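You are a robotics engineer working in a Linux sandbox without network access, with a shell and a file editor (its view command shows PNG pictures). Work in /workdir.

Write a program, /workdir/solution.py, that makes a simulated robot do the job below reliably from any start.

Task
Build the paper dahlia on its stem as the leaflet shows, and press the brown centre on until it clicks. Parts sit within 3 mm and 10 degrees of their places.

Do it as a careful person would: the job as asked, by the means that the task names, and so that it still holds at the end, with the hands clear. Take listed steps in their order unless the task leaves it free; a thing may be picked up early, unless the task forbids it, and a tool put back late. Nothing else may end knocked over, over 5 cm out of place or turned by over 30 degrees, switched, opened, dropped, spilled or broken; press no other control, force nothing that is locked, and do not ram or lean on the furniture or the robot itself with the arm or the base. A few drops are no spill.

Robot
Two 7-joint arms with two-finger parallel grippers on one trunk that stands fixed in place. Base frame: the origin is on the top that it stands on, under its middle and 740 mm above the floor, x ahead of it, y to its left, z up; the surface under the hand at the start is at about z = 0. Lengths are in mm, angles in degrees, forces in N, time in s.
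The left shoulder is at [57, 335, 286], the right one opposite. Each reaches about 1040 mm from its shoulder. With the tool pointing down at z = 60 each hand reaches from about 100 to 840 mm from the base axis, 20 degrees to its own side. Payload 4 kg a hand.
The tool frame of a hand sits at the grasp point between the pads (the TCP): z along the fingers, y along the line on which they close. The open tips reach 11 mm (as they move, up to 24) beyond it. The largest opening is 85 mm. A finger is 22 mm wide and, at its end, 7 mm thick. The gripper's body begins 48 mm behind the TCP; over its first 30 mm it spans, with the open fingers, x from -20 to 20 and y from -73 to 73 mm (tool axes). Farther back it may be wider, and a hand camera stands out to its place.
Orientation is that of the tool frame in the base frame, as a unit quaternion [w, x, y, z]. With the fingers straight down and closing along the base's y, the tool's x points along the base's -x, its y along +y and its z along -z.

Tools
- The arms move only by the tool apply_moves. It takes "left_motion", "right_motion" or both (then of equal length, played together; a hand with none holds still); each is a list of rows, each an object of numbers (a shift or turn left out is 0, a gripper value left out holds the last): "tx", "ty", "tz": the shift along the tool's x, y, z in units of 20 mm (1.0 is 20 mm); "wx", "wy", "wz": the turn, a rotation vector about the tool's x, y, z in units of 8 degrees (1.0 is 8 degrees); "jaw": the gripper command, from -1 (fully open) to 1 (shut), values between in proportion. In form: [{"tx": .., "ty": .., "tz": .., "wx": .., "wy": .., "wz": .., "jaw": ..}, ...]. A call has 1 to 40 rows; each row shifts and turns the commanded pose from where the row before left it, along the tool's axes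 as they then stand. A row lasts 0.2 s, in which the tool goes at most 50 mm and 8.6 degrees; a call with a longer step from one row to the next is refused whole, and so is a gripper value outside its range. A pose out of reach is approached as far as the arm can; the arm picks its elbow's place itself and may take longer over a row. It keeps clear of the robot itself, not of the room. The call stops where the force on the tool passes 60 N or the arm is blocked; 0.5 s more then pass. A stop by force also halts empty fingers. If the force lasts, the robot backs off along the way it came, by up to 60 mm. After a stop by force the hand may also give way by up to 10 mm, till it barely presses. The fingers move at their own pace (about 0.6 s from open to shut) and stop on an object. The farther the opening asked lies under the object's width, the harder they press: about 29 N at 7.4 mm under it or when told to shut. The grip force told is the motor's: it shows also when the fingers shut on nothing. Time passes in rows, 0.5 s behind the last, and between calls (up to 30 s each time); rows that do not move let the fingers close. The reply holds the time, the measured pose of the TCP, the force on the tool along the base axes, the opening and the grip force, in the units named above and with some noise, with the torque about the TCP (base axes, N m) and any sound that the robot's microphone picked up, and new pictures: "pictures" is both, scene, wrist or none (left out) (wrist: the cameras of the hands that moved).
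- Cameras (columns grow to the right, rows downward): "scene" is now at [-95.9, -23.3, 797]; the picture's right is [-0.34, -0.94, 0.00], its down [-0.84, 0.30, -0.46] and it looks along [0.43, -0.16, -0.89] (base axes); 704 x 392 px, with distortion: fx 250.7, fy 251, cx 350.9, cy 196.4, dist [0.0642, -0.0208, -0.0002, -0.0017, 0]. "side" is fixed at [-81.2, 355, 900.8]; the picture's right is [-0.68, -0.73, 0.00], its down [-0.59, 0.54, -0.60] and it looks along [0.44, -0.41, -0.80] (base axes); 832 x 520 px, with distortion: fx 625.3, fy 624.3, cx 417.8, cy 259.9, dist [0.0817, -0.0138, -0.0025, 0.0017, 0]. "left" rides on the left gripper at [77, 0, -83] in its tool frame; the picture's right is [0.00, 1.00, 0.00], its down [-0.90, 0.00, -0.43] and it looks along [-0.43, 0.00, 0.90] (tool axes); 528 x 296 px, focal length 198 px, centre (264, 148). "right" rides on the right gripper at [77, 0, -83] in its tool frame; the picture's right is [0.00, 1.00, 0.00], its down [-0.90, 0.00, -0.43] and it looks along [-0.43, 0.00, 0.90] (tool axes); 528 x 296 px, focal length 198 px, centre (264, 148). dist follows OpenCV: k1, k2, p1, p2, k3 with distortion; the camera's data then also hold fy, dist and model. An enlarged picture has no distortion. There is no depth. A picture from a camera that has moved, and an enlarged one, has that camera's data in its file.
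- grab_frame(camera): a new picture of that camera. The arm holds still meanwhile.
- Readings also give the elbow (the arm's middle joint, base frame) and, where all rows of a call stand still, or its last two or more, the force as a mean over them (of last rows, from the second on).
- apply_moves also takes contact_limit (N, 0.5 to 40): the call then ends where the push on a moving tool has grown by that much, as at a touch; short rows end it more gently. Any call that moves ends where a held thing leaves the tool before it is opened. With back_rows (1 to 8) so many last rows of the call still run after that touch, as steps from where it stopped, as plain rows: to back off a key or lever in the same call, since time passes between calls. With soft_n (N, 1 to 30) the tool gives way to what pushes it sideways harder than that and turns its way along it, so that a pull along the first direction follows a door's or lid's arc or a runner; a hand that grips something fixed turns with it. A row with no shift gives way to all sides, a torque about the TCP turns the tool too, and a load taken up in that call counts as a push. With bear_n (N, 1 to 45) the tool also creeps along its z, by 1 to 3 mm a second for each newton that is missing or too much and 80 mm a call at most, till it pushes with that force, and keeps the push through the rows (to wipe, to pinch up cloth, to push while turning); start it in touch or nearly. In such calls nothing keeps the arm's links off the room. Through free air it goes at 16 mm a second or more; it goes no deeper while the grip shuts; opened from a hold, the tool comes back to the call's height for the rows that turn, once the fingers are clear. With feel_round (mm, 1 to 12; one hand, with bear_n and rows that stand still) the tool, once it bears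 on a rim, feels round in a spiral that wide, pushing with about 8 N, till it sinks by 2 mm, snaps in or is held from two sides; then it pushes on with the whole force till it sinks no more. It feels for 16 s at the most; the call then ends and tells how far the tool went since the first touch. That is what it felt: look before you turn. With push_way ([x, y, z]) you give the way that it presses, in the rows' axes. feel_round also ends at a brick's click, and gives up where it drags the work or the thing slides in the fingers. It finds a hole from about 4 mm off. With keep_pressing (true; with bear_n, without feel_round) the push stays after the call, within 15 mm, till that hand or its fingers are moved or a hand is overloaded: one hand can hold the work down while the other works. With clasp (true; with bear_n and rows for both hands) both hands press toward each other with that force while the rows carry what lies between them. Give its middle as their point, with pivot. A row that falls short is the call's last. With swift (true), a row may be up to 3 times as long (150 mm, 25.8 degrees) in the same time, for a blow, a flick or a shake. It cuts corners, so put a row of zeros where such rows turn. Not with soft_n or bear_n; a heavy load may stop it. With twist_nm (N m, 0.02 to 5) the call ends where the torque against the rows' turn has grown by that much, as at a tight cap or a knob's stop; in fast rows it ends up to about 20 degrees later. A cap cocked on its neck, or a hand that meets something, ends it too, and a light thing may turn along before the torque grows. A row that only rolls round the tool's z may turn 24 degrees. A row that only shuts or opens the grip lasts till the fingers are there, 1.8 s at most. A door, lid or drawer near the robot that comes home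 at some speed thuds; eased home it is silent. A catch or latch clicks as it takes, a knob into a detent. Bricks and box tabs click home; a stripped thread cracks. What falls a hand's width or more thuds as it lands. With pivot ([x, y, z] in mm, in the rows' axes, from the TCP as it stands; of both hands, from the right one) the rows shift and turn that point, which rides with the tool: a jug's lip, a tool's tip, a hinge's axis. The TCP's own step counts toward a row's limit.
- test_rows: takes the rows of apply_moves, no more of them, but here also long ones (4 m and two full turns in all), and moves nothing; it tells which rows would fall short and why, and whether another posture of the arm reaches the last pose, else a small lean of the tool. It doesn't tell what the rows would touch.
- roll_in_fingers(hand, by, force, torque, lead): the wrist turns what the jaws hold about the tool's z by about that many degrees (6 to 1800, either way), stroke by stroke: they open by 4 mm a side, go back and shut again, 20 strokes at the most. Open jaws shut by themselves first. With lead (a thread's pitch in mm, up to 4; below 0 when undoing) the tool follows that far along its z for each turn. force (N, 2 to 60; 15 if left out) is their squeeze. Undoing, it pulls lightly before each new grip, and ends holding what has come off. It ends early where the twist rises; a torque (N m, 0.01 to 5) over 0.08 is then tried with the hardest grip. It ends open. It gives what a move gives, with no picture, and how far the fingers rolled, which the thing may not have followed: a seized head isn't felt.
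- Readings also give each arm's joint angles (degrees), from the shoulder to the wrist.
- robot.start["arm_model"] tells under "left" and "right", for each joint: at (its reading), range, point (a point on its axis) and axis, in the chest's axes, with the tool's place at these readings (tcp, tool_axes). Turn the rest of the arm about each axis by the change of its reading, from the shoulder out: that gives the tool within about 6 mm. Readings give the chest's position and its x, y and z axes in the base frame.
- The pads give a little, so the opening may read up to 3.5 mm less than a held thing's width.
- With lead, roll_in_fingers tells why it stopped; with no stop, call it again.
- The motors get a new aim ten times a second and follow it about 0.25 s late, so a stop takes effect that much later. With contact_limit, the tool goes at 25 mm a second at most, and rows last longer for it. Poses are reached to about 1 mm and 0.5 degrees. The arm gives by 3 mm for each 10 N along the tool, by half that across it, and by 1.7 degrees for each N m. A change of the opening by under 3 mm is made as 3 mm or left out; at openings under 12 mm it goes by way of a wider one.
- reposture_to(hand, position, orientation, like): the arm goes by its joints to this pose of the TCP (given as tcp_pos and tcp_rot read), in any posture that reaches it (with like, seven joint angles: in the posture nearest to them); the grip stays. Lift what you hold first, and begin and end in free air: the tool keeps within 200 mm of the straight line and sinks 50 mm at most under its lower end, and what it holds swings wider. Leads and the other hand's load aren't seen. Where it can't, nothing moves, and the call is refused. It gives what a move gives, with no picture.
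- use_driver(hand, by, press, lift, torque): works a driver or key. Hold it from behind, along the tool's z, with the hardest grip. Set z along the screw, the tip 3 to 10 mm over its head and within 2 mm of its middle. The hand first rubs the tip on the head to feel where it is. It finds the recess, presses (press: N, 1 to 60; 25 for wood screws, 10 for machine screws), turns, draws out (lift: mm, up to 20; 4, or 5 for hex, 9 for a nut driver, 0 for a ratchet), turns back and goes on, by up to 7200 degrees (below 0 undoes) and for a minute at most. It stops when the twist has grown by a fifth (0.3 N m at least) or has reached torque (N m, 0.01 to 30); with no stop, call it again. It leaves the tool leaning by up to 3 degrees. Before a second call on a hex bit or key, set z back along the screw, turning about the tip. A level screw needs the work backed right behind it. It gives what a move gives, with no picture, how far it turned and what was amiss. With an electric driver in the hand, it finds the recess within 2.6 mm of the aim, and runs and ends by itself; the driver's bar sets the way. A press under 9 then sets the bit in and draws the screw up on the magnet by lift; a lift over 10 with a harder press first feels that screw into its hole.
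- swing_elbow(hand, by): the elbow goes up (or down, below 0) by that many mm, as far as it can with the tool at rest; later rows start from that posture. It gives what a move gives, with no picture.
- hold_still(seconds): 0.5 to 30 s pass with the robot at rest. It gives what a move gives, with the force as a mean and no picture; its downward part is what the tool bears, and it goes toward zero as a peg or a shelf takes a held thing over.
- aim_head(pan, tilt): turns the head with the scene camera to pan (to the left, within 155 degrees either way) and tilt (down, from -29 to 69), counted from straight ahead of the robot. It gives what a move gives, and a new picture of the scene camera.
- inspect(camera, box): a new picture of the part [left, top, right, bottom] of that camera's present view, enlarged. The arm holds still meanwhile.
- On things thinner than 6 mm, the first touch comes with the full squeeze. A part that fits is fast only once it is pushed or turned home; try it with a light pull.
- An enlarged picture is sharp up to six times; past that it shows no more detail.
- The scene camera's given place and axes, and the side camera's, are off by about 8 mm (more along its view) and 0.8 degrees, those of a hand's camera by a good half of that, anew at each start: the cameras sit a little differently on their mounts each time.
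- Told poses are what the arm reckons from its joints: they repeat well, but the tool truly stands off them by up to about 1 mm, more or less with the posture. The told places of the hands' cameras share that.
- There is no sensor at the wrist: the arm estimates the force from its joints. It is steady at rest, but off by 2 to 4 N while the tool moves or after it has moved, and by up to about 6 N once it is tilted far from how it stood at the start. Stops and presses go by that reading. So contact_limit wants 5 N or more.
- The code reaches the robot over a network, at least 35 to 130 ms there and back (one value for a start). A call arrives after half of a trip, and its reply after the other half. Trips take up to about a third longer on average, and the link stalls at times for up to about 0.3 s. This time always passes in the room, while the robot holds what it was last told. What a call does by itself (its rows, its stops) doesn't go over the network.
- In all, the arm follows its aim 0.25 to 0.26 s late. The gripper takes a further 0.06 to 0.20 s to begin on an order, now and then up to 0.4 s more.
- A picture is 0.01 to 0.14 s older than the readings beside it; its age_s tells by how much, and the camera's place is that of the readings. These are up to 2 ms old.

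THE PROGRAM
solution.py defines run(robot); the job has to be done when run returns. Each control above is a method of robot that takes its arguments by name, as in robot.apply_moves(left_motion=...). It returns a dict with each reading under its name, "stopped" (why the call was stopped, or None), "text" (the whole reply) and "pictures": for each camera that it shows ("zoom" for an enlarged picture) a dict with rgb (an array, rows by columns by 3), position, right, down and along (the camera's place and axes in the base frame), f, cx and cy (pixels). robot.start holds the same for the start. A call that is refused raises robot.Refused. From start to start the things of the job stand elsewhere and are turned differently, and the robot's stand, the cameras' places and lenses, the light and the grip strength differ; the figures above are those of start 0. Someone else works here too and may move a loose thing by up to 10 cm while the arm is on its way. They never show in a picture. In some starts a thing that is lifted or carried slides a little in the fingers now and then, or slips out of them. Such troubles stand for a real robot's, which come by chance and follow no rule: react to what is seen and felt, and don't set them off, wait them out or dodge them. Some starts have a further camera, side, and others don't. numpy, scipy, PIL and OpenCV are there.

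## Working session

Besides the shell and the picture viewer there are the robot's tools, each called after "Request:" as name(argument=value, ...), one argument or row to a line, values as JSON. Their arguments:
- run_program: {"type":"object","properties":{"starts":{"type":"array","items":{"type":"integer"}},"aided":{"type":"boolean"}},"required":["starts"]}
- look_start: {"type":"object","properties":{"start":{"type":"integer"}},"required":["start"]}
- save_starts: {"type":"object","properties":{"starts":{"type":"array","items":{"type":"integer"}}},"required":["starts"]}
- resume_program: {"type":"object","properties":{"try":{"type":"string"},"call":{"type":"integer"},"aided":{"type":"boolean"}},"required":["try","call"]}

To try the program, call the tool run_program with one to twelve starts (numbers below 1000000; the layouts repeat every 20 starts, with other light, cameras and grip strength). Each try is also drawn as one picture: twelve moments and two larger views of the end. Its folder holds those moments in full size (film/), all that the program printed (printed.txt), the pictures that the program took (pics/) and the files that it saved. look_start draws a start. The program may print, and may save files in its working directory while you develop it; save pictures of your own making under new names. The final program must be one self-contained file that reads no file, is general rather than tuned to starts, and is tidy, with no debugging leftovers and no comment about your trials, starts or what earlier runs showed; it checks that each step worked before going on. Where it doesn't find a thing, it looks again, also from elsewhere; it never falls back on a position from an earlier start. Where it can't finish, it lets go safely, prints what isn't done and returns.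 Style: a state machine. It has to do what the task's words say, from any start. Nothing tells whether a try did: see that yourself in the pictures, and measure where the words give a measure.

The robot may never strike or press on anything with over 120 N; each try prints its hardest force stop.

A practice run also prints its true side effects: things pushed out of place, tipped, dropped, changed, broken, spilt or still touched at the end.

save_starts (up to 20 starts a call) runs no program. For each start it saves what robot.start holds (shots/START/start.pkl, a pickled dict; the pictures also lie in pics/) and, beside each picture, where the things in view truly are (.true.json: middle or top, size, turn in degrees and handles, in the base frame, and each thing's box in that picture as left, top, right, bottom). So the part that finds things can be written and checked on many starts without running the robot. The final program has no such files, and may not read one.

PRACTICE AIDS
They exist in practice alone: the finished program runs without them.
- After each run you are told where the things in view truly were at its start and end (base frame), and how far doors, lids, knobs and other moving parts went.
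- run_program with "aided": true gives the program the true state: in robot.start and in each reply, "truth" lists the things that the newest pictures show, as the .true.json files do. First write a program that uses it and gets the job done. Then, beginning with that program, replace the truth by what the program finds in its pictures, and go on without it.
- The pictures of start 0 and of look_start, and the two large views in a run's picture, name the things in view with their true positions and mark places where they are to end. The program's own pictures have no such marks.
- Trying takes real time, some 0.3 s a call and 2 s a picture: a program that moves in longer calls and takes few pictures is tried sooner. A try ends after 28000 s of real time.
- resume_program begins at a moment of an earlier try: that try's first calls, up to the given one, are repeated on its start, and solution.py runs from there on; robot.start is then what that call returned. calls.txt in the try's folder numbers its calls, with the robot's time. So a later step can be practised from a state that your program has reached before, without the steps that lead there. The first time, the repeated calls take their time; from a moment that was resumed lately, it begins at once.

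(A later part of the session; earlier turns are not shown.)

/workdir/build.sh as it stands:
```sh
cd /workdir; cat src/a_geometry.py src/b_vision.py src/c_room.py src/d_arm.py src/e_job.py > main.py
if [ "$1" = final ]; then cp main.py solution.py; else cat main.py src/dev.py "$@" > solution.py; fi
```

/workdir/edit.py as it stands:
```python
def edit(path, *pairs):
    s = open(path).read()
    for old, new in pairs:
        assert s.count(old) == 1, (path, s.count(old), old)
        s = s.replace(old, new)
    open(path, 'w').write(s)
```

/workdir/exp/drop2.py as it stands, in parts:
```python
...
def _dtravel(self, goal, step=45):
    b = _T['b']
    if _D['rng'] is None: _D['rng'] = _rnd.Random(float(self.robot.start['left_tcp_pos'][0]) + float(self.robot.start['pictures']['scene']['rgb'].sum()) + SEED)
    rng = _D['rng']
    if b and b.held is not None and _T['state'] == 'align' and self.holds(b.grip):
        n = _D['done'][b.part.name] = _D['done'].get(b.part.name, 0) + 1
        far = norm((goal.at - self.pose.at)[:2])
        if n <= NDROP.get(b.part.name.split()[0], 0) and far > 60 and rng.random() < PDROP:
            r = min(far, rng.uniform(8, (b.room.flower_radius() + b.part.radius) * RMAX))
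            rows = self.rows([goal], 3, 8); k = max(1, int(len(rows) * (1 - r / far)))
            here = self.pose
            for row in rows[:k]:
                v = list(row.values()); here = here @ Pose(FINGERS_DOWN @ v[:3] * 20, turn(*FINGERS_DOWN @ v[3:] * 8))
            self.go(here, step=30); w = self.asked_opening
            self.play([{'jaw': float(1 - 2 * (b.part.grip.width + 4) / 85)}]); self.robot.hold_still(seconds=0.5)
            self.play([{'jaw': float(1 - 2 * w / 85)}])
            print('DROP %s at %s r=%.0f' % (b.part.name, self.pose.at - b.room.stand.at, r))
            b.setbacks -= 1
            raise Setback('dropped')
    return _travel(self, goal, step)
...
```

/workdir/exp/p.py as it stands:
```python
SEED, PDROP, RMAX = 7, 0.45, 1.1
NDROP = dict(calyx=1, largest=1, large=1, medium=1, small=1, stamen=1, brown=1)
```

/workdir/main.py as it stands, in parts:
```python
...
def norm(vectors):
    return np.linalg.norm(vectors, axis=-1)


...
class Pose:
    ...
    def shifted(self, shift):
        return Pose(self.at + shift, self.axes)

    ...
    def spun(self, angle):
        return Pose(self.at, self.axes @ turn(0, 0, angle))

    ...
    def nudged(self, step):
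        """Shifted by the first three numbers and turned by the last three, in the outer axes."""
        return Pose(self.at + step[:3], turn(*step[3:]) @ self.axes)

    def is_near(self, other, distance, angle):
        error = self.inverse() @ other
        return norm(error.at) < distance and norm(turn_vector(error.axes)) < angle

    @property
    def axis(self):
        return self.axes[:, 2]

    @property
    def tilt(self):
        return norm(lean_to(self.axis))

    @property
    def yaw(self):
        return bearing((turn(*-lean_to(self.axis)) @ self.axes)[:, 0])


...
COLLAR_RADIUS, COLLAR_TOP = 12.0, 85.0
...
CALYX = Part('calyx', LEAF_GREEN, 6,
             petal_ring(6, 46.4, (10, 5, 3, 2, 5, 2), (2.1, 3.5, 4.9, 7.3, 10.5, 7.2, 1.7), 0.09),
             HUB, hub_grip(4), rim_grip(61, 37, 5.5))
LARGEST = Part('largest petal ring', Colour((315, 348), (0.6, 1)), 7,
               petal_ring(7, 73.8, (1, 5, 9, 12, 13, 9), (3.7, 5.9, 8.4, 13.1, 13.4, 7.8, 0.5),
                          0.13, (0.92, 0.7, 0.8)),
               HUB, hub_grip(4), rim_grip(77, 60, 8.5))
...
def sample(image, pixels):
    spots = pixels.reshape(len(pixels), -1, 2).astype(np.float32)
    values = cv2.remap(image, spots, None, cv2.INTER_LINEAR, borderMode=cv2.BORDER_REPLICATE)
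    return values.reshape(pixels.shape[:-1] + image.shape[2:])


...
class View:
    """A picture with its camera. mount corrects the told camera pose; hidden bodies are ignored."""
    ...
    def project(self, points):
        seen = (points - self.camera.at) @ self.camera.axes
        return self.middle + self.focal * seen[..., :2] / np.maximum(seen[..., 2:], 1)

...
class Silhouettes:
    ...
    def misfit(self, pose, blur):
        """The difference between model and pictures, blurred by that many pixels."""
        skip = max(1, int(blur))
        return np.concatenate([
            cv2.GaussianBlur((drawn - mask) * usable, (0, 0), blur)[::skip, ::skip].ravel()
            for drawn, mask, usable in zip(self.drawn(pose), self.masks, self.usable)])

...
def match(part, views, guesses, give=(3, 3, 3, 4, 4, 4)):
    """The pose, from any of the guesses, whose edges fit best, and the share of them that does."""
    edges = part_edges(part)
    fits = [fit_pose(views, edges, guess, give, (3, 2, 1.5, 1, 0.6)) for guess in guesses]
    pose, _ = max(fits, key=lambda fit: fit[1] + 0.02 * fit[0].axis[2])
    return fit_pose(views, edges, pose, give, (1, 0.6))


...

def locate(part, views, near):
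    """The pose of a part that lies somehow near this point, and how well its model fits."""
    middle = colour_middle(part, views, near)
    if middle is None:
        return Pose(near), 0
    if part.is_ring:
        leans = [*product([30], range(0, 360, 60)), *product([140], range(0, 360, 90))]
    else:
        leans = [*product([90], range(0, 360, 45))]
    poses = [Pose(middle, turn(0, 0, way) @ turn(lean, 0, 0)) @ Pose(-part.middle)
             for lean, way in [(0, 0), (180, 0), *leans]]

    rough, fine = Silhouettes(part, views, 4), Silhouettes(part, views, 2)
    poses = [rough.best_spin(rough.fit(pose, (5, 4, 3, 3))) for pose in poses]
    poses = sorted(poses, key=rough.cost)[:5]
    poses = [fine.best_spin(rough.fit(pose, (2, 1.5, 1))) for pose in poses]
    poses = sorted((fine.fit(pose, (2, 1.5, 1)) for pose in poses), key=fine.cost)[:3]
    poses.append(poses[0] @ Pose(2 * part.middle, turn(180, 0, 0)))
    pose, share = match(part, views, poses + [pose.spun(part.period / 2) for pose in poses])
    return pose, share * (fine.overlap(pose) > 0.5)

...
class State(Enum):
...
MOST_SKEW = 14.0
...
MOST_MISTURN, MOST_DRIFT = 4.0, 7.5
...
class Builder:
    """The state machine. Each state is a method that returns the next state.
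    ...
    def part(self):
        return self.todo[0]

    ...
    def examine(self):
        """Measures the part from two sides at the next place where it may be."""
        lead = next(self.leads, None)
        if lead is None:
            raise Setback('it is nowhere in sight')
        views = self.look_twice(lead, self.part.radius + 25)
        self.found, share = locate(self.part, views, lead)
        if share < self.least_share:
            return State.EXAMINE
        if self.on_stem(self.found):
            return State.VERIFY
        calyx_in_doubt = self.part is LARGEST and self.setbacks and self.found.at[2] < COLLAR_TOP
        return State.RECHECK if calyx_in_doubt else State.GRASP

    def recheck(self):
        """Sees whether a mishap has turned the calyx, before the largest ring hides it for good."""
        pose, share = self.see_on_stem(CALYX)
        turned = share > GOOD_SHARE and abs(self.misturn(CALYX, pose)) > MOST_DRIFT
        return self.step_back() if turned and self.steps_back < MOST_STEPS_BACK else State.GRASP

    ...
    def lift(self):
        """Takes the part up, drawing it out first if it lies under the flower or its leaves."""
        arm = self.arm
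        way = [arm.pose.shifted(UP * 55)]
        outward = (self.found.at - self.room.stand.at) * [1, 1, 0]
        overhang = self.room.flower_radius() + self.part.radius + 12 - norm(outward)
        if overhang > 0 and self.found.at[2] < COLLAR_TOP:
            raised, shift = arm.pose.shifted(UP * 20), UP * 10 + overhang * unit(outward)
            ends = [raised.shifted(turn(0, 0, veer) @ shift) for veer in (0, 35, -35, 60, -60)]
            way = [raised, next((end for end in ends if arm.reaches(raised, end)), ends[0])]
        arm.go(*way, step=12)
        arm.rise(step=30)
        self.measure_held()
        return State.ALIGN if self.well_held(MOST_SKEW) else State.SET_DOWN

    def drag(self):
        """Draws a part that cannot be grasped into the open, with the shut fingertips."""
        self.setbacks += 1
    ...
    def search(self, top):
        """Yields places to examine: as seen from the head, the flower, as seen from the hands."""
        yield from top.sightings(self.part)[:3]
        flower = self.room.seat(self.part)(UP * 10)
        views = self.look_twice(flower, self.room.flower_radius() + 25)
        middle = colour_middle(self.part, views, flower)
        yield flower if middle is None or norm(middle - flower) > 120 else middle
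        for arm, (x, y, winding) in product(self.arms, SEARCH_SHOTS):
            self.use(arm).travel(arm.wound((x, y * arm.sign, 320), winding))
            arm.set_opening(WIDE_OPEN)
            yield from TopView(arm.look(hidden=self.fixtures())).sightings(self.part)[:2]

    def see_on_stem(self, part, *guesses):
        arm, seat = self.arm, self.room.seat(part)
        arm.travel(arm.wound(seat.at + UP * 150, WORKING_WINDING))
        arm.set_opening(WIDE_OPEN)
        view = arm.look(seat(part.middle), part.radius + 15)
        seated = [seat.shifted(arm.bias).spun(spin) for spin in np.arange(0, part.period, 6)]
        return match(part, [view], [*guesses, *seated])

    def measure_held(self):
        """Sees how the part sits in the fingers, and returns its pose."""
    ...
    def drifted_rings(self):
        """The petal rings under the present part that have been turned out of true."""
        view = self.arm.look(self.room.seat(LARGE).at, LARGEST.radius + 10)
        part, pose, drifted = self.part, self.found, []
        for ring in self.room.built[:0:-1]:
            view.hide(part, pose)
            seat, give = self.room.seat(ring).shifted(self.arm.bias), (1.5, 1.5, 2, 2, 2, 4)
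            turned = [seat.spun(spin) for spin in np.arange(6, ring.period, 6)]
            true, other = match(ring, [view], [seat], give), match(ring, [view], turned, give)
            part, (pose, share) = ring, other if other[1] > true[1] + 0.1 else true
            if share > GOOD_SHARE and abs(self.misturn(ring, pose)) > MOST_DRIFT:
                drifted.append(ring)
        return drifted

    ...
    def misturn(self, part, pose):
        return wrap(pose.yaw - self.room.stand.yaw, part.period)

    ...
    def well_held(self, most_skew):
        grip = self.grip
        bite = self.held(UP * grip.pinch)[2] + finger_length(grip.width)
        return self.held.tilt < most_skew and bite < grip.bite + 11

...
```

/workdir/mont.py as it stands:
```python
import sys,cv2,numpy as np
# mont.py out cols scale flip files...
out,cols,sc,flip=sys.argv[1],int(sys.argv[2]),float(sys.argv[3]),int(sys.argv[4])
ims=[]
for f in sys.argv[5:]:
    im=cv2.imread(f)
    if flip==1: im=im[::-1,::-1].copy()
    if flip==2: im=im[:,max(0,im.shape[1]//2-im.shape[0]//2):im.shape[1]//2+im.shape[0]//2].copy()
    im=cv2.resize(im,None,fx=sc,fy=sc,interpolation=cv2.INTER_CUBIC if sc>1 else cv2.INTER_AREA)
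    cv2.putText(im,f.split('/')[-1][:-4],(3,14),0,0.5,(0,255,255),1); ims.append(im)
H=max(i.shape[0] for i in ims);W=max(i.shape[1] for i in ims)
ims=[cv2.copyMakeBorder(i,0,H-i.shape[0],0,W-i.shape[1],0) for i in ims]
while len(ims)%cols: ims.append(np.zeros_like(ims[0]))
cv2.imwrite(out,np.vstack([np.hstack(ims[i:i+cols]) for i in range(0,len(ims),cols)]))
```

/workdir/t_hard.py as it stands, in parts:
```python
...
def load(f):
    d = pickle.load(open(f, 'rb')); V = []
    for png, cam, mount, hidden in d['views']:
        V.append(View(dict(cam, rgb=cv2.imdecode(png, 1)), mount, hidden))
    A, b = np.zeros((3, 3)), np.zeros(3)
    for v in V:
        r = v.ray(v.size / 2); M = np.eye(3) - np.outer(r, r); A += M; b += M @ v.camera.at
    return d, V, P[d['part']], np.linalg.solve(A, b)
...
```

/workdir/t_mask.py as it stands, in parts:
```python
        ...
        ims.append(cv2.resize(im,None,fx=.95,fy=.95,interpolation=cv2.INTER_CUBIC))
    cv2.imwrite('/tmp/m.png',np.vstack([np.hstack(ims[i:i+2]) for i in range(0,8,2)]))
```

```bash
cd /workdir; for s in 170 175 178; do echo == $s; grep -A2 -E "^\[(recheck)\]" runs/045_start$s/log.txt | cut -c1-170; awk '/\[verify\] calyx/{f=1} /\[find\] medium/{f=0} f' runs/045_start$s/log.txt | grep -E "^\[|DROP|touch|stopped=[a-z]" | cut -c1-150 | tr '\n' ';' | cut -c1-1900; echo; done; grep -h "unwind " runs/045*/log.txt | wc -l; grep -h "unwind " runs/045*/log.txt | awk '{print $NF}' | sort -n | tail -3; grep -l "ELBOW" runs/045*/log.txt
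```

```text
== 170
[verify] calyx #154 t=210.3 left;[find] largest petal ring #162 t=216.5 left;[examine] largest petal ring #165 t=221.4 right;[grasp] largest petal ring #172 t=231.5 right;     #191 t=258.4 apply_moves stopped=stopped in row 5 (left hand): touch heard=None [365.7, 56.0, 38.0] [0.3, -0.3, 2.9] w 25.2 [];[lift] largest petal ring #193 t=260.9 left;[align] largest petal ring #198 t=265.2 left;DROP largest petal ring at [ 13.1  24.2 221.5] r=26;[recover] largest petal ring #203 t=270.7 left;[find] largest petal ring #205 t=273.5 left;[examine] largest petal ring #208 t=278.1 right;[grasp] largest petal ring #215 t=287.7 right;[lift] largest petal ring #238 t=316.0 right;[align] largest petal ring #245 t=321.5 right;[thread] largest petal ring #254 t=329.6 right;[seat] largest petal ring #255 t=337.3 right;     #258 t=341.9 apply_moves stopped=stopped in row 2 (right hand): touch heard=None [265.1, -123.9, 132.9] [-1.1, -0.3, 0.5] w 19.2 [];[verify] largest petal ring #260 t=344.7 right;[find] large petal ring #268 t=350.5 right;[examine] large petal ring #271 t=355.0 right;[grasp] large petal ring #278 t=363.3 right;[lift] large petal ring #292 t=382.7 right;[align] large petal ring #297 t=387.0 right;DROP large petal ring at [  54.2 -108.9  220.9] r=120;[recover] large petal ring #302 t=392.7 right;[find] large petal ring #304 t=395.5 right;[examine] large petal ring #307 t=399.4 right;[grasp] large petal ring #315 t=411.2 right;[lift] large petal ring #332 t=436.7 right;[align] large petal ring #338 t=441.5 right;[thread] large petal ring #348 t=450.6 right;[seat] large petal ring #349 t=457.3 right;[verify] large petal ring #354 t=463.3 right;

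== 175
[verify] calyx #144 t=179.9 left;[find] largest petal ring #152 t=185.7 left;[examine] largest petal ring #155 t=190.9 right;[grasp] largest petal ring #162 t=201.2 right;     #178 t=225.7 apply_moves stopped=stopped in row 4 (left hand): touch heard=None [413.6, 154.9, 38.1] [1.3, -1.1, 1.6] w 24.9 [];[lift] largest petal ring #180 t=227.6 left;[align] largest petal ring #185 t=231.7 left;DROP largest petal ring at [ 29.1  54.  220.4] r=60;[recover] largest petal ring #190 t=238.0 left;[find] largest petal ring #192 t=240.7 left;[examine] largest petal ring #198 t=253.6 right;[grasp] largest petal ring #212 t=270.8 right;[lift] largest petal ring #227 t=294.4 left;[align] largest petal ring #233 t=299.8 left;[thread] largest petal ring #249 t=313.8 left;[seat] largest petal ring #250 t=321.4 left;[verify] largest petal ring #255 t=326.6 left;[find] large petal ring #263 t=332.8 left;[examine] large petal ring #266 t=337.8 right;[grasp] large petal ring #273 t=345.8 right;     #289 t=367.0 apply_moves stopped=stopped in row 5 (right hand): touch heard=None [439.4, -245.5, 38.4] [-0.2, -0.1, -0.6] w 25.3 [];     #290 t=368.6 apply_moves stopped=stopped in row 1 (right hand): the held thing left the tool heard=None [439.4, -245.6, 38.6] [-0.3, -0.1, -0.8] ;[lift] large petal ring #293 t=371.1 right;[align] large petal ring #298 t=375.2 right;DROP large petal ring at [ 12.  -22.  221.4] r=23;[recover] large petal ring #303 t=381.3 right;[find] large petal ring #305 t=384.0 right;[examine] large petal ring #308 t=387.8 right;[examine] large petal ring #316 t=397.6 right;[grasp] large petal ring #334 t=432.3 left;     #350 t=457.3 apply_moves stopped=stopped in row 1 (right hand): the held thing left the tool heard=None [343.0, -78.2, 138.6] [0.5, 0.1, 0.6] w 2;[lift]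 large petal ring #351 t=458.2 right;[align] large petal ring #356 t=461.8 right;[thread] large petal ring 

== 178
[verify] calyx #101 t=128.3 left;[find] largest petal ring #109 t=135.0 left;[examine] largest petal ring #112 t=140.0 right;[grasp] largest petal ring #119 t=149.2 left;[lift] largest petal ring #134 t=171.5 left;[align] largest petal ring #139 t=176.2 left;DROP largest petal ring at [ 30.6  55.8 221.1] r=61;[recover] largest petal ring #144 t=182.3 left;[find] largest petal ring #146 t=185.4 left;[examine] largest petal ring #149 t=190.2 right;[grasp] largest petal ring #156 t=201.1 right;[lift] largest petal ring #171 t=228.6 left;[align] largest petal ring #177 t=234.2 left;[thread] largest petal ring #190 t=249.3 left;[seat] largest petal ring #191 t=257.0 left;[verify] largest petal ring #196 t=262.8 left;[find] large petal ring #204 t=269.4 left;[examine] large petal ring #207 t=273.7 right;[grasp] large petal ring #214 t=281.9 right;     #228 t=302.4 apply_moves stopped=stopped in row 5 (right hand): touch heard=None [390.6, -157.5, 38.2] [-0.5, 0.9, 1.8] w 25.2 [];[lift] large petal ring #232 t=307.4 right;[align] large petal ring #237 t=311.9 right;[thread] large petal ring #245 t=319.6 right;[seat] large petal ring #246 t=326.2 right;[verify] large petal ring #251 t=332.4 right;

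24
7.9s
9.7s
9.8s
runs/045_start172/log.txt
runs/045_start174/log.txt
runs/045_start177/log.txt
runs/045_start181/log.txt
runs/045_start184/log.txt
```

```bash
cd /workdir; for s in 172 174 177 181 184; do echo == $s; grep -E "^\[|ELBOW|unwind" runs/045_start$s/log.txt | grep -B1 -E "ELBOW" | grep -v "^--" | cut -c1-80 | awk '/ELBOW/{n++; if(n>2)next} /^\[/{n=0} {print}' | head -14; done; grep -h "unwind " runs/045*/log.txt | cut -c1-110 | head -24
```

```text
== 172
[grasp] medium petal ring #323 t=437.5 left
     #324 ELBOW left [115.0, 584.9, 616.9]
     #326 ELBOW left [114.2, 583.9, 617.0]
[lift] medium petal ring #335 t=458.8 right
     #336 ELBOW left [114.2, 583.9, 617.0]
     #338 ELBOW left [114.2, 583.9, 617.0]
[align] medium petal ring #340 t=463.4 right
     #342 ELBOW left [114.2, 583.9, 617.0]
     #343 ELBOW left [114.2, 583.9, 617.0]
[recover] medium petal ring #345 t=469.7 right
     #346 ELBOW left [114.2, 583.9, 617.0]
     #347 ELBOW left [114.2, 583.9, 617.0]
[find] medium petal ring #347 t=472.7 right
     #348 ELBOW left [114.2, 583.9, 617.0]
== 174
[survey] calyx #0 t=0 left
     #1 ELBOW left [106.9, 563.1, 633.1]
[verify] brown centre #547 t=702.8 left
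     #552 ELBOW left [108.0, 560.1, 635.0]
== 177
[set_down] medium petal ring #360 t=469.5 right
     #363 ELBOW right [452.0, -370.0, 136.9]
     #364 ELBOW right [452.0, -370.0, 136.9]
== 181
[survey] calyx #0 t=0 left
     #1 ELBOW right [205.0, -560.9, 606.9]
== 184
[grasp] stamen ring #506 t=618.8 right
     #518 ELBOW right [119.9, -589.1, 612.1]
     #519 ELBOW right [123.0, -586.0, 613.9]
   unwind right [-7, 9, 24, 77, -4, 95, 141] -> [-25, 11, -44, 84, 8, 88, 133] 6.4s
   unwind right [-3, 9, 30, 76, -5, 96, 142] -> [-24, 11, -43, 84, 8, 88, 133] 6.0s
   unwind right [10, 10, 48, 77, -8, 96, 146] -> [-24, 11, -44, 84, 8, 88, 133] 7.6s
   unwind right [-163, -18, -111, 74, -17, 99, 158] -> [-27, 11, -46, 84, 8, 88, 133] 7.9s
   unwind left [-8, 9, 23, 76, -4, 95, 141] -> [-25, 11, -45, 84, 8, 88, 133] 6.2s
   unwind left [99, -35, 78, 77, 36, 107, 99] -> [-24, 10, -42, 84, 7, 88, 133] 9.7s
   unwind right [-160, -20, -105, 74, -20, 100, 161] -> [-26, 11, -46, 84, 8, 88, 132] 7.1s
   unwind left [-9, 9, 22, 76, -3, 95, 140] -> [-24, 11, -43, 84, 8, 88, 133] 6.3s
   unwind left [-9, 9, 22, 76, -3, 95, 140] -> [-23, 11, -42, 84, 7, 88, 133] 5.7s
   unwind right [7, 10, 42, 77, -7, 96, 144] -> [-24, 10, -43, 84, 7, 88, 133] 7.0s
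   unwind right [-5, 9, 27, 76, -4, 96, 142] -> [-25, 11, -44, 84, 8, 88, 132] 4.9s
   unwind left [-160, -19, -108, 75, -18, 99, 159] -> [-26, 11, -46, 84, 8, 88, 132] 7.6s
   unwind right [-7, 10, 26, 76, -4, 95, 142] -> [-24, 11, -44, 84, 8, 88, 133] 6.3s
   unwind left [4, 10, 40, 76, -7, 96, 144] -> [-26, 11, -45, 84, 8, 88, 133] 5.4s
   unwind right [-7, 9, 25, 76, -4, 95, 141] -> [-25, 11, -44, 84, 7, 88, 133] 5.2s
   unwind left [0, 10, 34, 76, -6, 95, 143] -> [-25, 11, -45, 84, 8, 88, 132] 6.7s
   unwind right [-8, 9, 23, 76, -4, 95, 141] -> [-24, 11, -44, 84, 8, 88, 133] 5.6s
   unwind right [6, 10, 42, 77, -7, 96, 145] -> [-24, 11, -43, 84, 7, 88, 133] 7.3s
   unwind right [-164, -18, -113, 74, -17, 98, 157] -> [-26, 11, -46, 84, 8, 88, 132] 7.2s
   unwind right [9, 10, 45, 77, -7, 96, 145] -> [-25, 11, -44, 84, 8, 88, 132] 7.2s
   unwind right [-1, 9, 32, 77, -5, 95, 142] -> [-24, 11, -44, 84, 8, 88, 132] 6.6s
   unwind right [97, -29, 86, 77, 30, 103, 107] -> [-23, 11, -42, 84, 7, 88, 133] 9.8s
   unwind right [-10, 9, 22, 76, -4, 95, 141] -> [-25, 11, -44, 84, 7, 88, 133] 6.3s
   unwind right [-1, 9, 33, 77, -5, 95, 143] -> [-25, 11, -45, 84, 8, 88, 132] 6.7s
```

```bash
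cd /workdir; cat > t_wall.py <<'E'
import pickle, sys, numpy as np, cv2
from main import *
ims=[]
for k in (14, 2):
    s = pickle.load(open(f'shots/{k}/start.pkl','rb')); p = s['pictures']['scene']; v = View(p)
    G = np.stack(np.meshgrid(np.arange(850,-150,-2.5), np.arange(1000,-1000,-2.5), 0, indexing='ij'), -1)[:,:,0]
    im = sample(v.image, v.project(G)); im = (255*(im/255)**.6).astype(np.uint8)[:,:,::-1].copy()
    for y in range(-900,901,100):
        c=int((1000-y)/2.5); cv2.line(im,(c,0),(c,20),(0,255,255)); cv2.putText(im,str(y),(c-14,32),0,.35,(0,255,255))
    ims.append(im)
cv2.imwrite('/tmp/m.png', np.vstack(ims))
E
python3 t_wall.py
```

```text
(no output)
```

View /tmp/m.png

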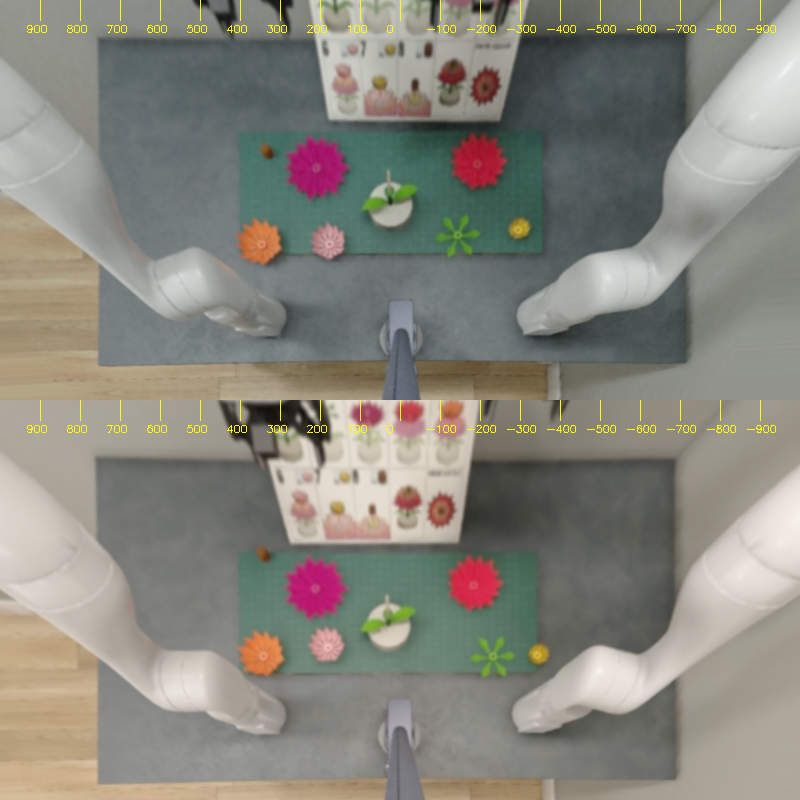

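```bash
cd /workdir; python3 - <<'E'
from edit import edit
edit('src/e_job.py',
("abs(self.misturn(CALYX, pose)) > MOST_DRIFT", "abs(self.misturn(CALYX, pose)) > MOST_MISTURN"),
("""        self.measure_held()
        return State.ALIGN if self.well_held(MOST_SKEW) else State.SET_DOWN

    def drag""", """        self.measure_held()
        fell_on_calyx = self.part is LARGEST and self.found.at[2] > COLLAR_TOP
        return State.SET_DOWN if fell_on_calyx or not self.well_held(MOST_SKEW) else State.ALIGN

    def drag"""))
edit('exp/drop2.py', ("            b.setbacks -= 1\n", ""))
E
cat > exp/stop_at.py <<'E'
_find0 = Builder.find
Builder.find = lambda self: State.DONE if self.part is STOP_AT else _find0(self)
E
printf "SEED, PDROP, RMAX = 9, 1.0, 0.6\nNDROP = dict(largest=1)\nSTOP_AT = LARGE\n" > exp/p.py; sh build.sh exp/p.py exp/drop2.py exp/stop_at.py; awk 'length>100' main.py
```

```text
(no output)
```

Request:
run_program(
  starts=[170,175,178,186,187,192,193,194],
  aided=true,
)

```text
start 170: the program ran to its end; ended at 399 s after 296 calls; force stops 0; side effects: none; picture: runs/046_start170/film.png
truly, at the start (base frame, mm): calyx middle [192.0, -276.0, 14.0], turned -7.0 degrees; largest petal ring middle [365.0, 52.0, 16.0], turned -90.0 degrees; large petal ring middle [372.0, -337.0, 20.0], turned -90.0 degrees; medium petal ring middle [251.0, 230.0, 24.0], turned 2.0 degrees; small petal ring middle [220.0, 25.0, 25.0], turned -90.0 degrees; stamen ring middle [252.0, -436.0, 21.0], turned 94.0 degrees; flower centre middle [356.0, 242.0, 23.0], turned -4.0 degrees; dahlia leaflet middle [584.0, -143.0, 133.0], turned -88.0 degrees; dahlia stem stand middle [265.0, -125.0, 86.0], turned -90.0 degrees; dahlia project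 board middle [310.0, -125.0, 5.0], turned -90.0 degrees
truly, at the end (base frame, mm): calyx middle [266.0, -125.0, 99.0], turned -93.0 degrees; largest petal ring middle [263.0, -124.0, 110.0], turned 167.0 degrees; large petal ring middle [372.0, -337.0, 20.0], turned -90.0 degrees; medium petal ring middle [251.0, 230.0, 24.0], turned 2.0 degrees; small petal ring middle [220.0, 25.0, 25.0], turned -90.0 degrees; stamen ring middle [252.0, -436.0, 21.0], turned 94.0 degrees; flower centre middle [356.0, 242.0, 23.0], turned -4.0 degrees
DROP largest petal ring at [ 32.2  57.5 221.2] r=65
largest petal ring, align: dropped
The dahlia is built and its centre has clicked on.

start 175: the program ran to its end; ended at 1429 s after 997 calls; force stops 0; side effects: none; picture: runs/046_start175/film.png
truly, at the start (base frame, mm): calyx middle [208.0, -195.0, 14.0], turned 84.0 degrees; largest petal ring middle [415.0, 152.0, 16.0], turned -90.0 degrees; large petal ring middle [436.0, -244.0, 20.0], turned -172.0 degrees; medium petal ring middle [224.0, 261.0, 24.0], turned 104.0 degrees; small petal ring middle [270.0, 125.0, 25.0], turned -90.0 degrees; stamen ring middle [238.0, -383.0, 21.0], turned -33.0 degrees; flower centre middle [372.0, 332.0, 23.0], turned -26.0 degrees; dahlia leaflet middle [638.0, -47.0, 133.0], turned -90.0 degrees; dahlia stem stand middle [315.0, -25.0, 86.0], turned -90.0 degrees; dahlia project board middle [360.0, -25.0, 5.0], turned -90.0 degrees
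truly, at the end (base frame, mm): calyx middle [315.0, -26.0, 99.0], turned 40.0 degrees; largest petal ring middle [334.0, 38.0, 73.0], turned -178.0 degrees; large petal ring middle [436.0, -244.0, 20.0], turned -172.0 degrees; medium petal ring middle [224.0, 261.0, 24.0], turned 104.0 degrees; small petal ring middle [270.0, 125.0, 25.0], turned -90.0 degrees; stamen ring middle [238.0, -383.0, 21.0], turned -33.0 degrees; flower centre middle [372.0, 332.0, 23.0], turned -26.0 degrees
DROP largest petal ring at [ 30.1  56.8 221.2] r=64
largest petal ring, align: dropped
calyx, regrip: the fingers do not get deep enough
calyx, examine: it is nowhere in sight
calyx, examine: it is nowhere in sight
calyx, examine: it is nowhere in sight
calyx, examine: it is nowhere in sight
calyx, examine: it is nowhere in sight
calyx, examine: it is nowhere in sight
calyx, examine: it is nowhere in sight
calyx, examine: it is nowhere in sight
calyx, examine: it is nowhere in sight
calyx, examine: it is nowhere in sight
calyx, examine: it is nowhere in sight
calyx, examine: it is nowhere in sight
calyx, examine: it is nowhere in sight
calyx, examine: it is nowhere in sight
calyx, examine: it is nowhere in sight
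Not done: calyx, largest petal ring, large petal ring, medium petal ring, small petal ring, stamen ring, brown centre

start 178: the program ran to its end; ended at 341 s after 256 calls; force stops 0; side effects: none; picture: runs/046_start178/film.png
truly, at the start (base frame, mm): calyx middle [191.0, -152.0, 14.0], turned 28.0 degrees; largest petal ring middle [365.0, 202.0, 16.0], turned -90.0 degrees; large petal ring middle [390.0, -156.0, 20.0], turned 108.0 degrees; medium petal ring middle [232.0, 393.0, 24.0], turned 71.0 degrees; small petal ring middle [204.0, 197.0, 25.0], turned -170.0 degrees; stamen ring middle [165.0, -283.0, 21.0], turned 33.0 degrees; flower centre middle [137.0, 83.0, 12.0], turned 72.0 degrees; dahlia leaflet middle [594.0, 50.0, 133.0], turned -91.0 degrees; dahlia stem stand middle [265.0, 25.0, 86.0], turned -90.0 degrees; dahlia project board middle [310.0, 25.0, 5.0], turned -90.0 degrees
truly, at the end (base frame, mm): calyx middle [265.0, 25.0, 99.0], turned 32.0 degrees; largest petal ring middle [263.0, 24.0, 111.0], turned -140.0 degrees; large petal ring middle [390.0, -156.0, 20.0], turned 108.0 degrees; medium petal ring middle [232.0, 393.0, 24.0], turned 71.0 degrees; small petal ring middle [204.0, 197.0, 25.0], turned -170.0 degrees; stamen ring middle [165.0, -283.0, 21.0], turned 33.0 degrees; flower centre middle [137.0, 83.0, 12.0], turned 72.0 degrees
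DROP largest petal ring at [  6.1  13.9 220.6] r=13
largest petal ring, align: dropped
The dahlia is built and its centre has clicked on.

start 186: the program ran to its end; ended at 337 s after 260 calls; force stops 0; side effects: none; picture: runs/046_start186/film.png
truly, at the start (base frame, mm): calyx middle [265.0, -187.0, 14.0], turned -172.0 degrees; largest petal ring middle [415.0, 152.0, 16.0], turned -90.0 degrees; large petal ring middle [455.0, -208.0, 20.0], turned -91.0 degrees; medium petal ring middle [246.0, 319.0, 24.0], turned -18.0 degrees; small petal ring middle [233.0, 115.0, 25.0], turned -34.0 degrees; stamen ring middle [240.0, -317.0, 21.0], turned -132.0 degrees; flower centre middle [477.0, 304.0, 23.0], turned -37.0 degrees; dahlia leaflet middle [641.0, -57.0, 133.0], turned -89.0 degrees; dahlia stem stand middle [315.0, -25.0, 86.0], turned -90.0 degrees; dahlia project board middle [360.0, -25.0, 5.0], turned -90.0 degrees
truly, at the end (base frame, mm): calyx middle [315.0, -25.0, 99.0], turned 151.0 degrees; largest petal ring middle [312.0, -24.0, 111.0], turned 166.0 degrees; large petal ring middle [455.0, -208.0, 20.0], turned -91.0 degrees; medium petal ring middle [246.0, 319.0, 24.0], turned -18.0 degrees; small petal ring middle [233.0, 115.0, 25.0], turned -34.0 degrees; stamen ring middle [240.0, -317.0, 21.0], turned -132.0 degrees; flower centre middle [477.0, 304.0, 23.0], turned -38.0 degrees
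DROP largest petal ring at [ 43.3  78.9 221.1] r=86
largest petal ring, align: dropped
The dahlia is built and its centre has clicked on.

start 187: the program ran to its end; ended at 371 s after 293 calls; force stops 0; side effects: none; picture: runs/046_start187/film.png
truly, at the start (base frame, mm): calyx middle [275.0, -206.0, 14.0], turned -164.0 degrees; largest petal ring middle [415.0, 152.0, 16.0], turned -90.0 degrees; large petal ring middle [422.0, -237.0, 20.0], turned -90.0 degrees; medium petal ring middle [241.0, 344.0, 24.0], turned 127.0 degrees; small petal ring middle [229.0, 179.0, 25.0], turned 144.0 degrees; stamen ring middle [225.0, -371.0, 21.0], turned -105.0 degrees; flower centre middle [449.0, 274.0, 23.0], turned -54.0 degrees; dahlia stem stand middle [315.0, -25.0, 86.0], turned -90.0 degrees; dahlia project board middle [360.0, -25.0, 5.0], turned -90.0 degrees; dahlia leaflet middle [629.0, -10.0, 133.0], turned -91.0 degrees
truly, at the end (base frame, mm): calyx middle [316.0, -25.0, 99.0], turned 149.0 degrees; largest petal ring middle [313.0, -25.0, 110.0], turned 167.0 degrees; large petal ring middle [422.0, -237.0, 20.0], turned -90.0 degrees; medium petal ring middle [241.0, 344.0, 24.0], turned 127.0 degrees; small petal ring middle [229.0, 179.0, 25.0], turned 144.0 degrees; stamen ring middle [225.0, -371.0, 21.0], turned -105.0 degrees; flower centre middle [449.0, 274.0, 23.0], turned -54.0 degrees
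largest petal ring, grasp: it has moved
DROP largest petal ring at [ 16.3  89.3 220.8] r=90
largest petal ring, align: dropped
The dahlia is built and its centre has clicked on.

start 192: the program ran to its end; ended at 356 s after 268 calls; force stops 0; side effects: none; picture: runs/046_start192/film.png
truly, at the start (base frame, mm): calyx middle [254.0, -299.0, 14.0], turned 116.0 degrees; largest petal ring middle [415.0, 52.0, 16.0], turned -90.0 degrees; large petal ring middle [433.0, -321.0, 20.0], turned 151.0 degrees; medium petal ring middle [243.0, 204.0, 24.0], turned 54.0 degrees; small petal ring middle [211.0, 16.0, 25.0], turned 102.0 degrees; stamen ring middle [215.0, -434.0, 21.0], turned 159.0 degrees; flower centre middle [464.0, 241.0, 23.0], turned -15.0 degrees; dahlia leaflet middle [639.0, -149.0, 133.0], turned -90.0 degrees; dahlia stem stand middle [315.0, -125.0, 86.0], turned -90.0 degrees; dahlia project board middle [360.0, -125.0, 5.0], turned -90.0 degrees
truly, at the end (base frame, mm): calyx middle [315.0, -125.0, 99.0], turned 91.0 degrees; largest petal ring middle [315.0, -127.0, 111.0], turned -91.0 degrees; large petal ring middle [433.0, -321.0, 20.0], turned 151.0 degrees; medium petal ring middle [243.0, 204.0, 24.0], turned 54.0 degrees; small petal ring middle [211.0, 16.0, 25.0], turned 102.0 degrees; stamen ring middle [215.0, -434.0, 21.0], turned 159.0 degrees; flower centre middle [464.0, 241.0, 23.0], turned -15.0 degrees
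DROP largest petal ring at [ 16.1  27.7 219.8] r=30
largest petal ring, align: dropped
The dahlia is built and its centre has clicked on.

start 193: the program ran to its end; ended at 316 s after 236 calls; force stops 0; side effects: none; picture: runs/046_start193/film.png
truly, at the start (base frame, mm): calyx middle [259.0, -186.0, 14.0], turned 149.0 degrees; largest petal ring middle [415.0, 152.0, 16.0], turned -90.0 degrees; large petal ring middle [422.0, -237.0, 20.0], turned -90.0 degrees; medium petal ring middle [202.0, 289.0, 22.0], turned 59.0 degrees; small petal ring middle [280.0, 124.0, 25.0], turned -90.0 degrees; stamen ring middle [224.0, -304.0, 21.0], turned 71.0 degrees; flower centre middle [508.0, 283.0, 23.0], turned 116.0 degrees; dahlia leaflet middle [631.0, -37.0, 133.0], turned -88.0 degrees; dahlia stem stand middle [315.0, -25.0, 86.0], turned -90.0 degrees; dahlia project board middle [360.0, -25.0, 5.0], turned -90.0 degrees
truly, at the end (base frame, mm): calyx middle [315.0, -26.0, 99.0], turned 88.0 degrees; largest petal ring middle [312.0, -24.0, 111.0], turned 168.0 degrees; large petal ring middle [422.0, -237.0, 20.0], turned -90.0 degrees; medium petal ring middle [202.0, 289.0, 22.0], turned 58.0 degrees; small petal ring middle [278.0, 125.0, 25.0], turned -89.0 degrees; stamen ring middle [224.0, -304.0, 21.0], turned 71.0 degrees; flower centre middle [508.0, 283.0, 23.0], turned 116.0 degrees
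DROP largest petal ring at [ 39.5  69.3 220.8] r=79
largest petal ring, align: dropped
The dahlia is built and its centre has clicked on.

start 194: the program ran to its end; ended at 376 s after 275 calls; force stops 0; side effects: none; picture: runs/046_start194/film.png
truly, at the start (base frame, mm): calyx middle [250.0, -138.0, 14.0], turned 36.0 degrees; largest petal ring middle [415.0, 202.0, 16.0], turned -90.0 degrees; large petal ring middle [422.0, -187.0, 20.0], turned -90.0 degrees; medium petal ring middle [231.0, 337.0, 24.0], turned 71.0 degrees; small petal ring middle [230.0, 174.0, 25.0], turned 1.0 degrees; stamen ring middle [262.0, -282.0, 21.0], turned -88.0 degrees; flower centre middle [454.0, 323.0, 23.0], turned 21.0 degrees; dahlia leaflet middle [636.0, -34.0, 133.0], turned -91.0 degrees; dahlia stem stand middle [315.0, 25.0, 86.0], turned -90.0 degrees; dahlia project board middle [360.0, 25.0, 5.0], turned -90.0 degrees
truly, at the end (base frame, mm): calyx middle [315.0, 26.0, 99.0], turned 90.0 degrees; largest petal ring middle [314.0, 28.0, 111.0], turned 115.0 degrees; large petal ring middle [422.0, -187.0, 20.0], turned -90.0 degrees; medium petal ring middle [231.0, 337.0, 24.0], turned 71.0 degrees; small petal ring middle [230.0, 174.0, 25.0], turned 1.0 degrees; stamen ring middle [262.0, -282.0, 21.0], turned -88.0 degrees; flower centre middle [454.0, 323.0, 23.0], turned 21.0 degrees
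DROP largest petal ring at [  3.    6.6 220.9] r=9
largest petal ring, align: dropped
The dahlia is built and its centre has clicked on.
```

```bash
cd /workdir; awk '/DROP largest/{f=1} f' runs/046_start175/log.txt | cut -c1-200 | head -44; ls runs/046_start175/d0{0,1}*.jpg | xargs -n1 basename | tr '\n' ' '
```

```text
DROP largest petal ring at [ 30.1  56.8 221.2] r=64
largest petal ring, align: dropped
[recover] largest petal ring #171 t=196.0 left
[find] largest petal ring #173 t=198.9 left
   joints [[-13, 9, 16, 76, -2, 96, 139], [-38, 10, -15, 75, 2, 95, 134]]
[examine] largest petal ring #176 t=203.6 right
   choose right at[376.6  39.8 230. ] lean[0. 0.] yaw 179.5 wind 230 slack 170  0.0s
   d012 0.95 at[335.8  31.1  68.1] lean[-56.2  20. ] yaw -162.2   TRUE c[334.0, 37.0, 73.0] yaw -179.0 tilt 60 z[-26.0, 172.0]
[recheck] largest petal ring #183 t=212.5 right
   d013 0.89 at[316.3 -26.9  94.2] lean[-1.9  1.9] yaw -80.7   TRUE c[315.0, -26.0, 99.0] yaw 39.0 tilt 2 z[92.0, 107.0]
[verify] calyx #186 t=219.6 right
   d014 0.84 at[316.3 -26.6  94. ] lean[-1.9  2. ] yaw -80.7   TRUE c[315.0, -26.0, 99.0] yaw 39.0 tilt 2 z[92.0, 107.0]
[regrip] calyx #189 t=221.8 right
   feel [  0.   -0.1 -94. ] left 0.1 [316.2 -26.1 130.1]
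     #197 t=239.2 apply_moves stopped=stopped in row 5 (right hand): touch heard=None [316.7, -26.5, 127.6] [0.2, 0.1, 0.5] w 24.9 []
     #199 t=241.5 apply_moves stopped=stopped in row 5 (right hand): touch heard=None [317.4, -26.8, 127.0] [0.4, -0.8, -0.4] w 24.9 []
   feel [-0. -0. -8.] left 4.6 [317.4 -26.8 127. ]
calyx, regrip: the fingers do not get deep enough
[recover] calyx #199 t=241.5 right
[find] calyx #200 t=243.1 right
   joints [[-13, 9, 16, 76, -2, 96, 139], [-52, 12, -33, 75, 6, 95, 130]]
[examine] calyx #205 t=248.3 right
   choose right at[315.2 -25.4 230. ] lean[0. 0.] yaw -99.8 wind 150 slack 224  0.0s
   choose left at[286.5 -55.3 230. ] lean[0. 0.] yaw 90.5 wind 150 slack 205  0.0s
   d015 0.48 at[302.7 -23.6  76.8] lean[  20.7 -132.1] yaw -87.8   TRUE c[315.0, -26.0, 99.0] yaw 40.0 tilt 0 z[94.0, 104.0]
[examine] calyx #222 t=274.1 left
   choose left at[258.9 -94.  230. ] lean[0. 0.] yaw 85.2 wind 150 slack 186  0.0s
   d016 0.47 at[305.7 -63.4 107.5] lean[-73.1  -6. ] yaw -154.7   TRUE c[315.0, -26.0, 99.0] yaw 40.0 tilt 0 z[94.0, 104.0]
[examine] calyx #235 t=294.8 left
   unwind left [-10, 10, 20, 76, -3, 95, 140] -> [-24, 11, -43, 84, 7, 88, 133] 6.1s
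calyx, examine: it is nowhere in sight
[recover] calyx #257 t=332.3 right
[find] calyx #257 t=332.3 right
   joints [[-46, 10, -24, 75, 4, 95, 132], [-76, 34, -97, 74, 36, 106, 100]]
[examine] calyx #260 t=336.4 right
   choose right at[315.2 -25.4 230. ] lean[0. 0.] yaw -99.8 wind 150 slack 224  0.0s
   choose left at[286.2 -55.6 230. ] lean[0. 0.] yaw 90.4 wind 150 slack 205  0.0s
   d017 0.36 at[318.  -41.   77.5] lean[-50.5 -12.3] yaw -23.0   TRUE c[315.0, -26.0, 99.0] yaw 40.0 tilt 0 z[94.0, 104.0]
[examine] calyx #275 t=357.4 left
   choose left at[258.9 -93.8 230. ] lean[0. 0.] yaw 105.2 wind 170 slack 187  0.0s
   d018 0.30 at[320.  -40.7  85.6] lean[ 2.  17.6] yaw -70.7   TRUE c[315.0, -26.0, 99.0] yaw 40.0 tilt 0 z[94.0, 104.0]
[examine] calyx #288 t=377.2 left
calyx, examine: it is nowhere in sight
[recover] calyx #307 t=406.8 right
d001_examine_calyx.jpg d002_grasp_calyx.jpg d003_lift_calyx.jpg d004_align_calyx.jpg d005_align_calyx.jpg d006_align_calyx.jpg d007_seat_calyx.jpg d008_verify_calyx.jpg d009_examine_largest.jpg d010_grasp_largest.jpg d011_lift_largest.jpg d012_examine_largest.jpg d013_recheck_calyx.jpg d014_verify_calyx.jpg d015_examine_calyx.jpg d016_examine_calyx.jpg d017_examine_calyx.jpg d018_examine_calyx.jpg d019_examine_calyx.jpg 
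```

```bash
cd /workdir; python3 mont.py /tmp/m.png 3 0.9 0 runs/046_start175/d012_*.jpg runs/046_start175/d014_*.jpg runs/046_start175/d015_*.jpg
```

```text
(no output)
```

View /tmp/m.png

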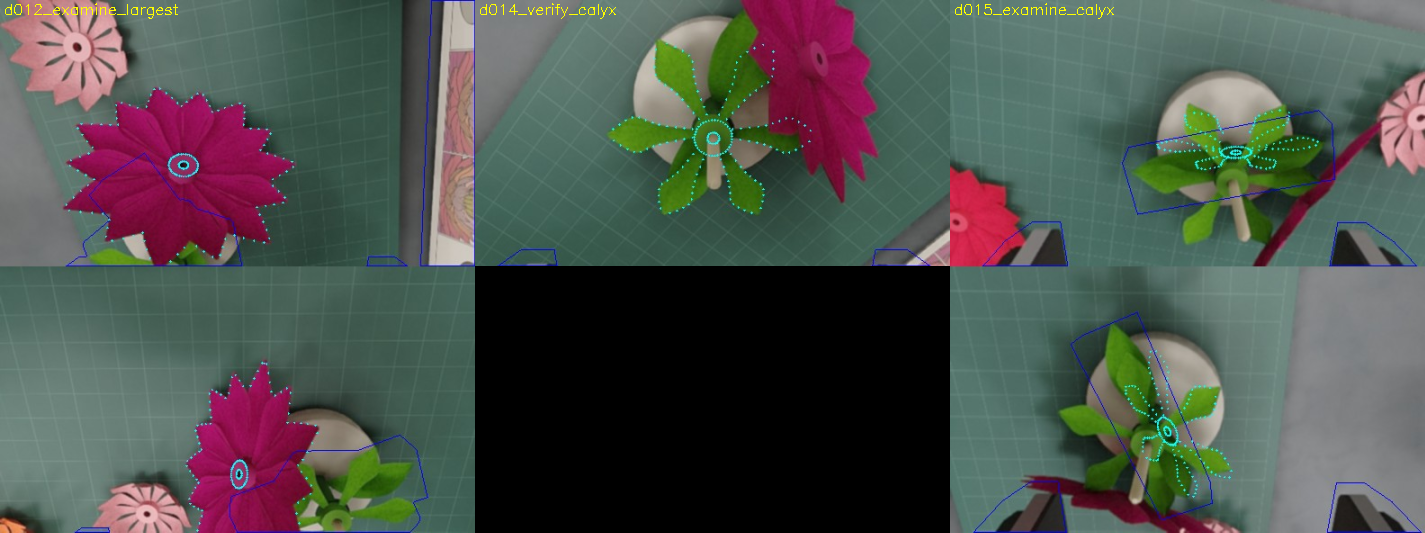

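```bash
cd /workdir; python3 - <<'E'
from edit import edit
edit('src/b_vision.py',
('''def locate(part, views, near):
    """The pose of a part that lies somehow near this point, and how well its model fits."""''',
'''def locate(part, views, near, guesses=()):
    """The pose of a part that lies somehow near this point, and how well its model fits."""'''),
("""    pose, share = match(part, views, poses + [pose.spun(part.period / 2) for pose in poses])
""", """    poses += [pose.spun(part.period / 2) for pose in poses]
    pose, share = match(part, views, [*poses, *guesses])
"""))
edit('src/e_job.py',
("""        self.found, share = locate(self.part, views, lead)
""", """        seated = self.seated_poses(self.part) if lead[2] > COLLAR_TOP else []
        self.found, share = locate(self.part, views, lead, seated)
"""),
("""        calyx_in_doubt = self.part is LARGEST and self.setbacks and self.found.at[2] < COLLAR_TOP
        return State.RECHECK if calyx_in_doubt else State.GRASP
""", """        calyx_in_doubt = self.part is LARGEST and self.setbacks
        return State.RECHECK if calyx_in_doubt and not self.covers_calyx else State.GRASP
"""),
("""        fell_on_calyx = self.part is LARGEST and self.found.at[2] > COLLAR_TOP
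        return State.SET_DOWN if fell_on_calyx or not self.well_held(MOST_SKEW) else State.ALIGN
""", """        ready = self.well_held(MOST_SKEW) and not self.covers_calyx
        return State.ALIGN if ready else State.SET_DOWN
"""),
("""    @property
    def least_share""", """    @property
    def covers_calyx(self):
        \"\"\"Whether the largest ring has been found lying on the calyx or leaning against it.\"\"\"
        return self.part is LARGEST and self.found.at[2] > COLLAR_TOP / 2

    @property
    def least_share"""),
("""        yield flower if middle is None or norm(middle - flower) > 120 else middle
""", """        if middle is not None and norm(middle - flower) < 120:
            yield middle
        yield flower
"""),
("""        seated = [seat.shifted(arm.bias).spun(spin) for spin in np.arange(0, part.period, 6)]
        return match(part, [view], [*guesses, *seated])
""", """        return match(part, [view], [*guesses, *self.seated_poses(part)])

    def seated_poses(self, part):
        \"\"\"The part on its seat, in all the ways that it may be turned.\"\"\"
        seat = self.room.seat(part).shifted(self.arm.bias)
        return [seat.spun(spin) for spin in np.arange(0, part.period if part.is_ring else 1, 6)]
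"""),
("""            seat, give = self.room.seat(ring).shifted(self.arm.bias), (1.5, 1.5, 2, 2, 2, 4)
            turned = [seat.spun(spin) for spin in np.arange(6, ring.period, 6)]
""", """            (seat, *turned), give = self.seated_poses(ring), (1.5, 1.5, 2, 2, 2, 4)
"""))
E
sh build.sh; awk 'length>100' main.py; cat t_hard2.py | head -30
```

```text
from t_hard import *
import main
hard = pickle.load(open('hard.pkl', 'rb'))
hard = [f for i, f in enumerate(hard) if '143' not in f or i % 2]
for f in hard:
    d, V, part, lead = load(f); t = time.time(); p, s = locate(part, V, lead)
    print(f[5:-4], '%.2f' % s, right(d, part, p), p(part.middle), '%.0f' % p.tilt, d['truth']['centre'], d['truth']['tilt'], '%.1fs' % (time.time() - t))
```

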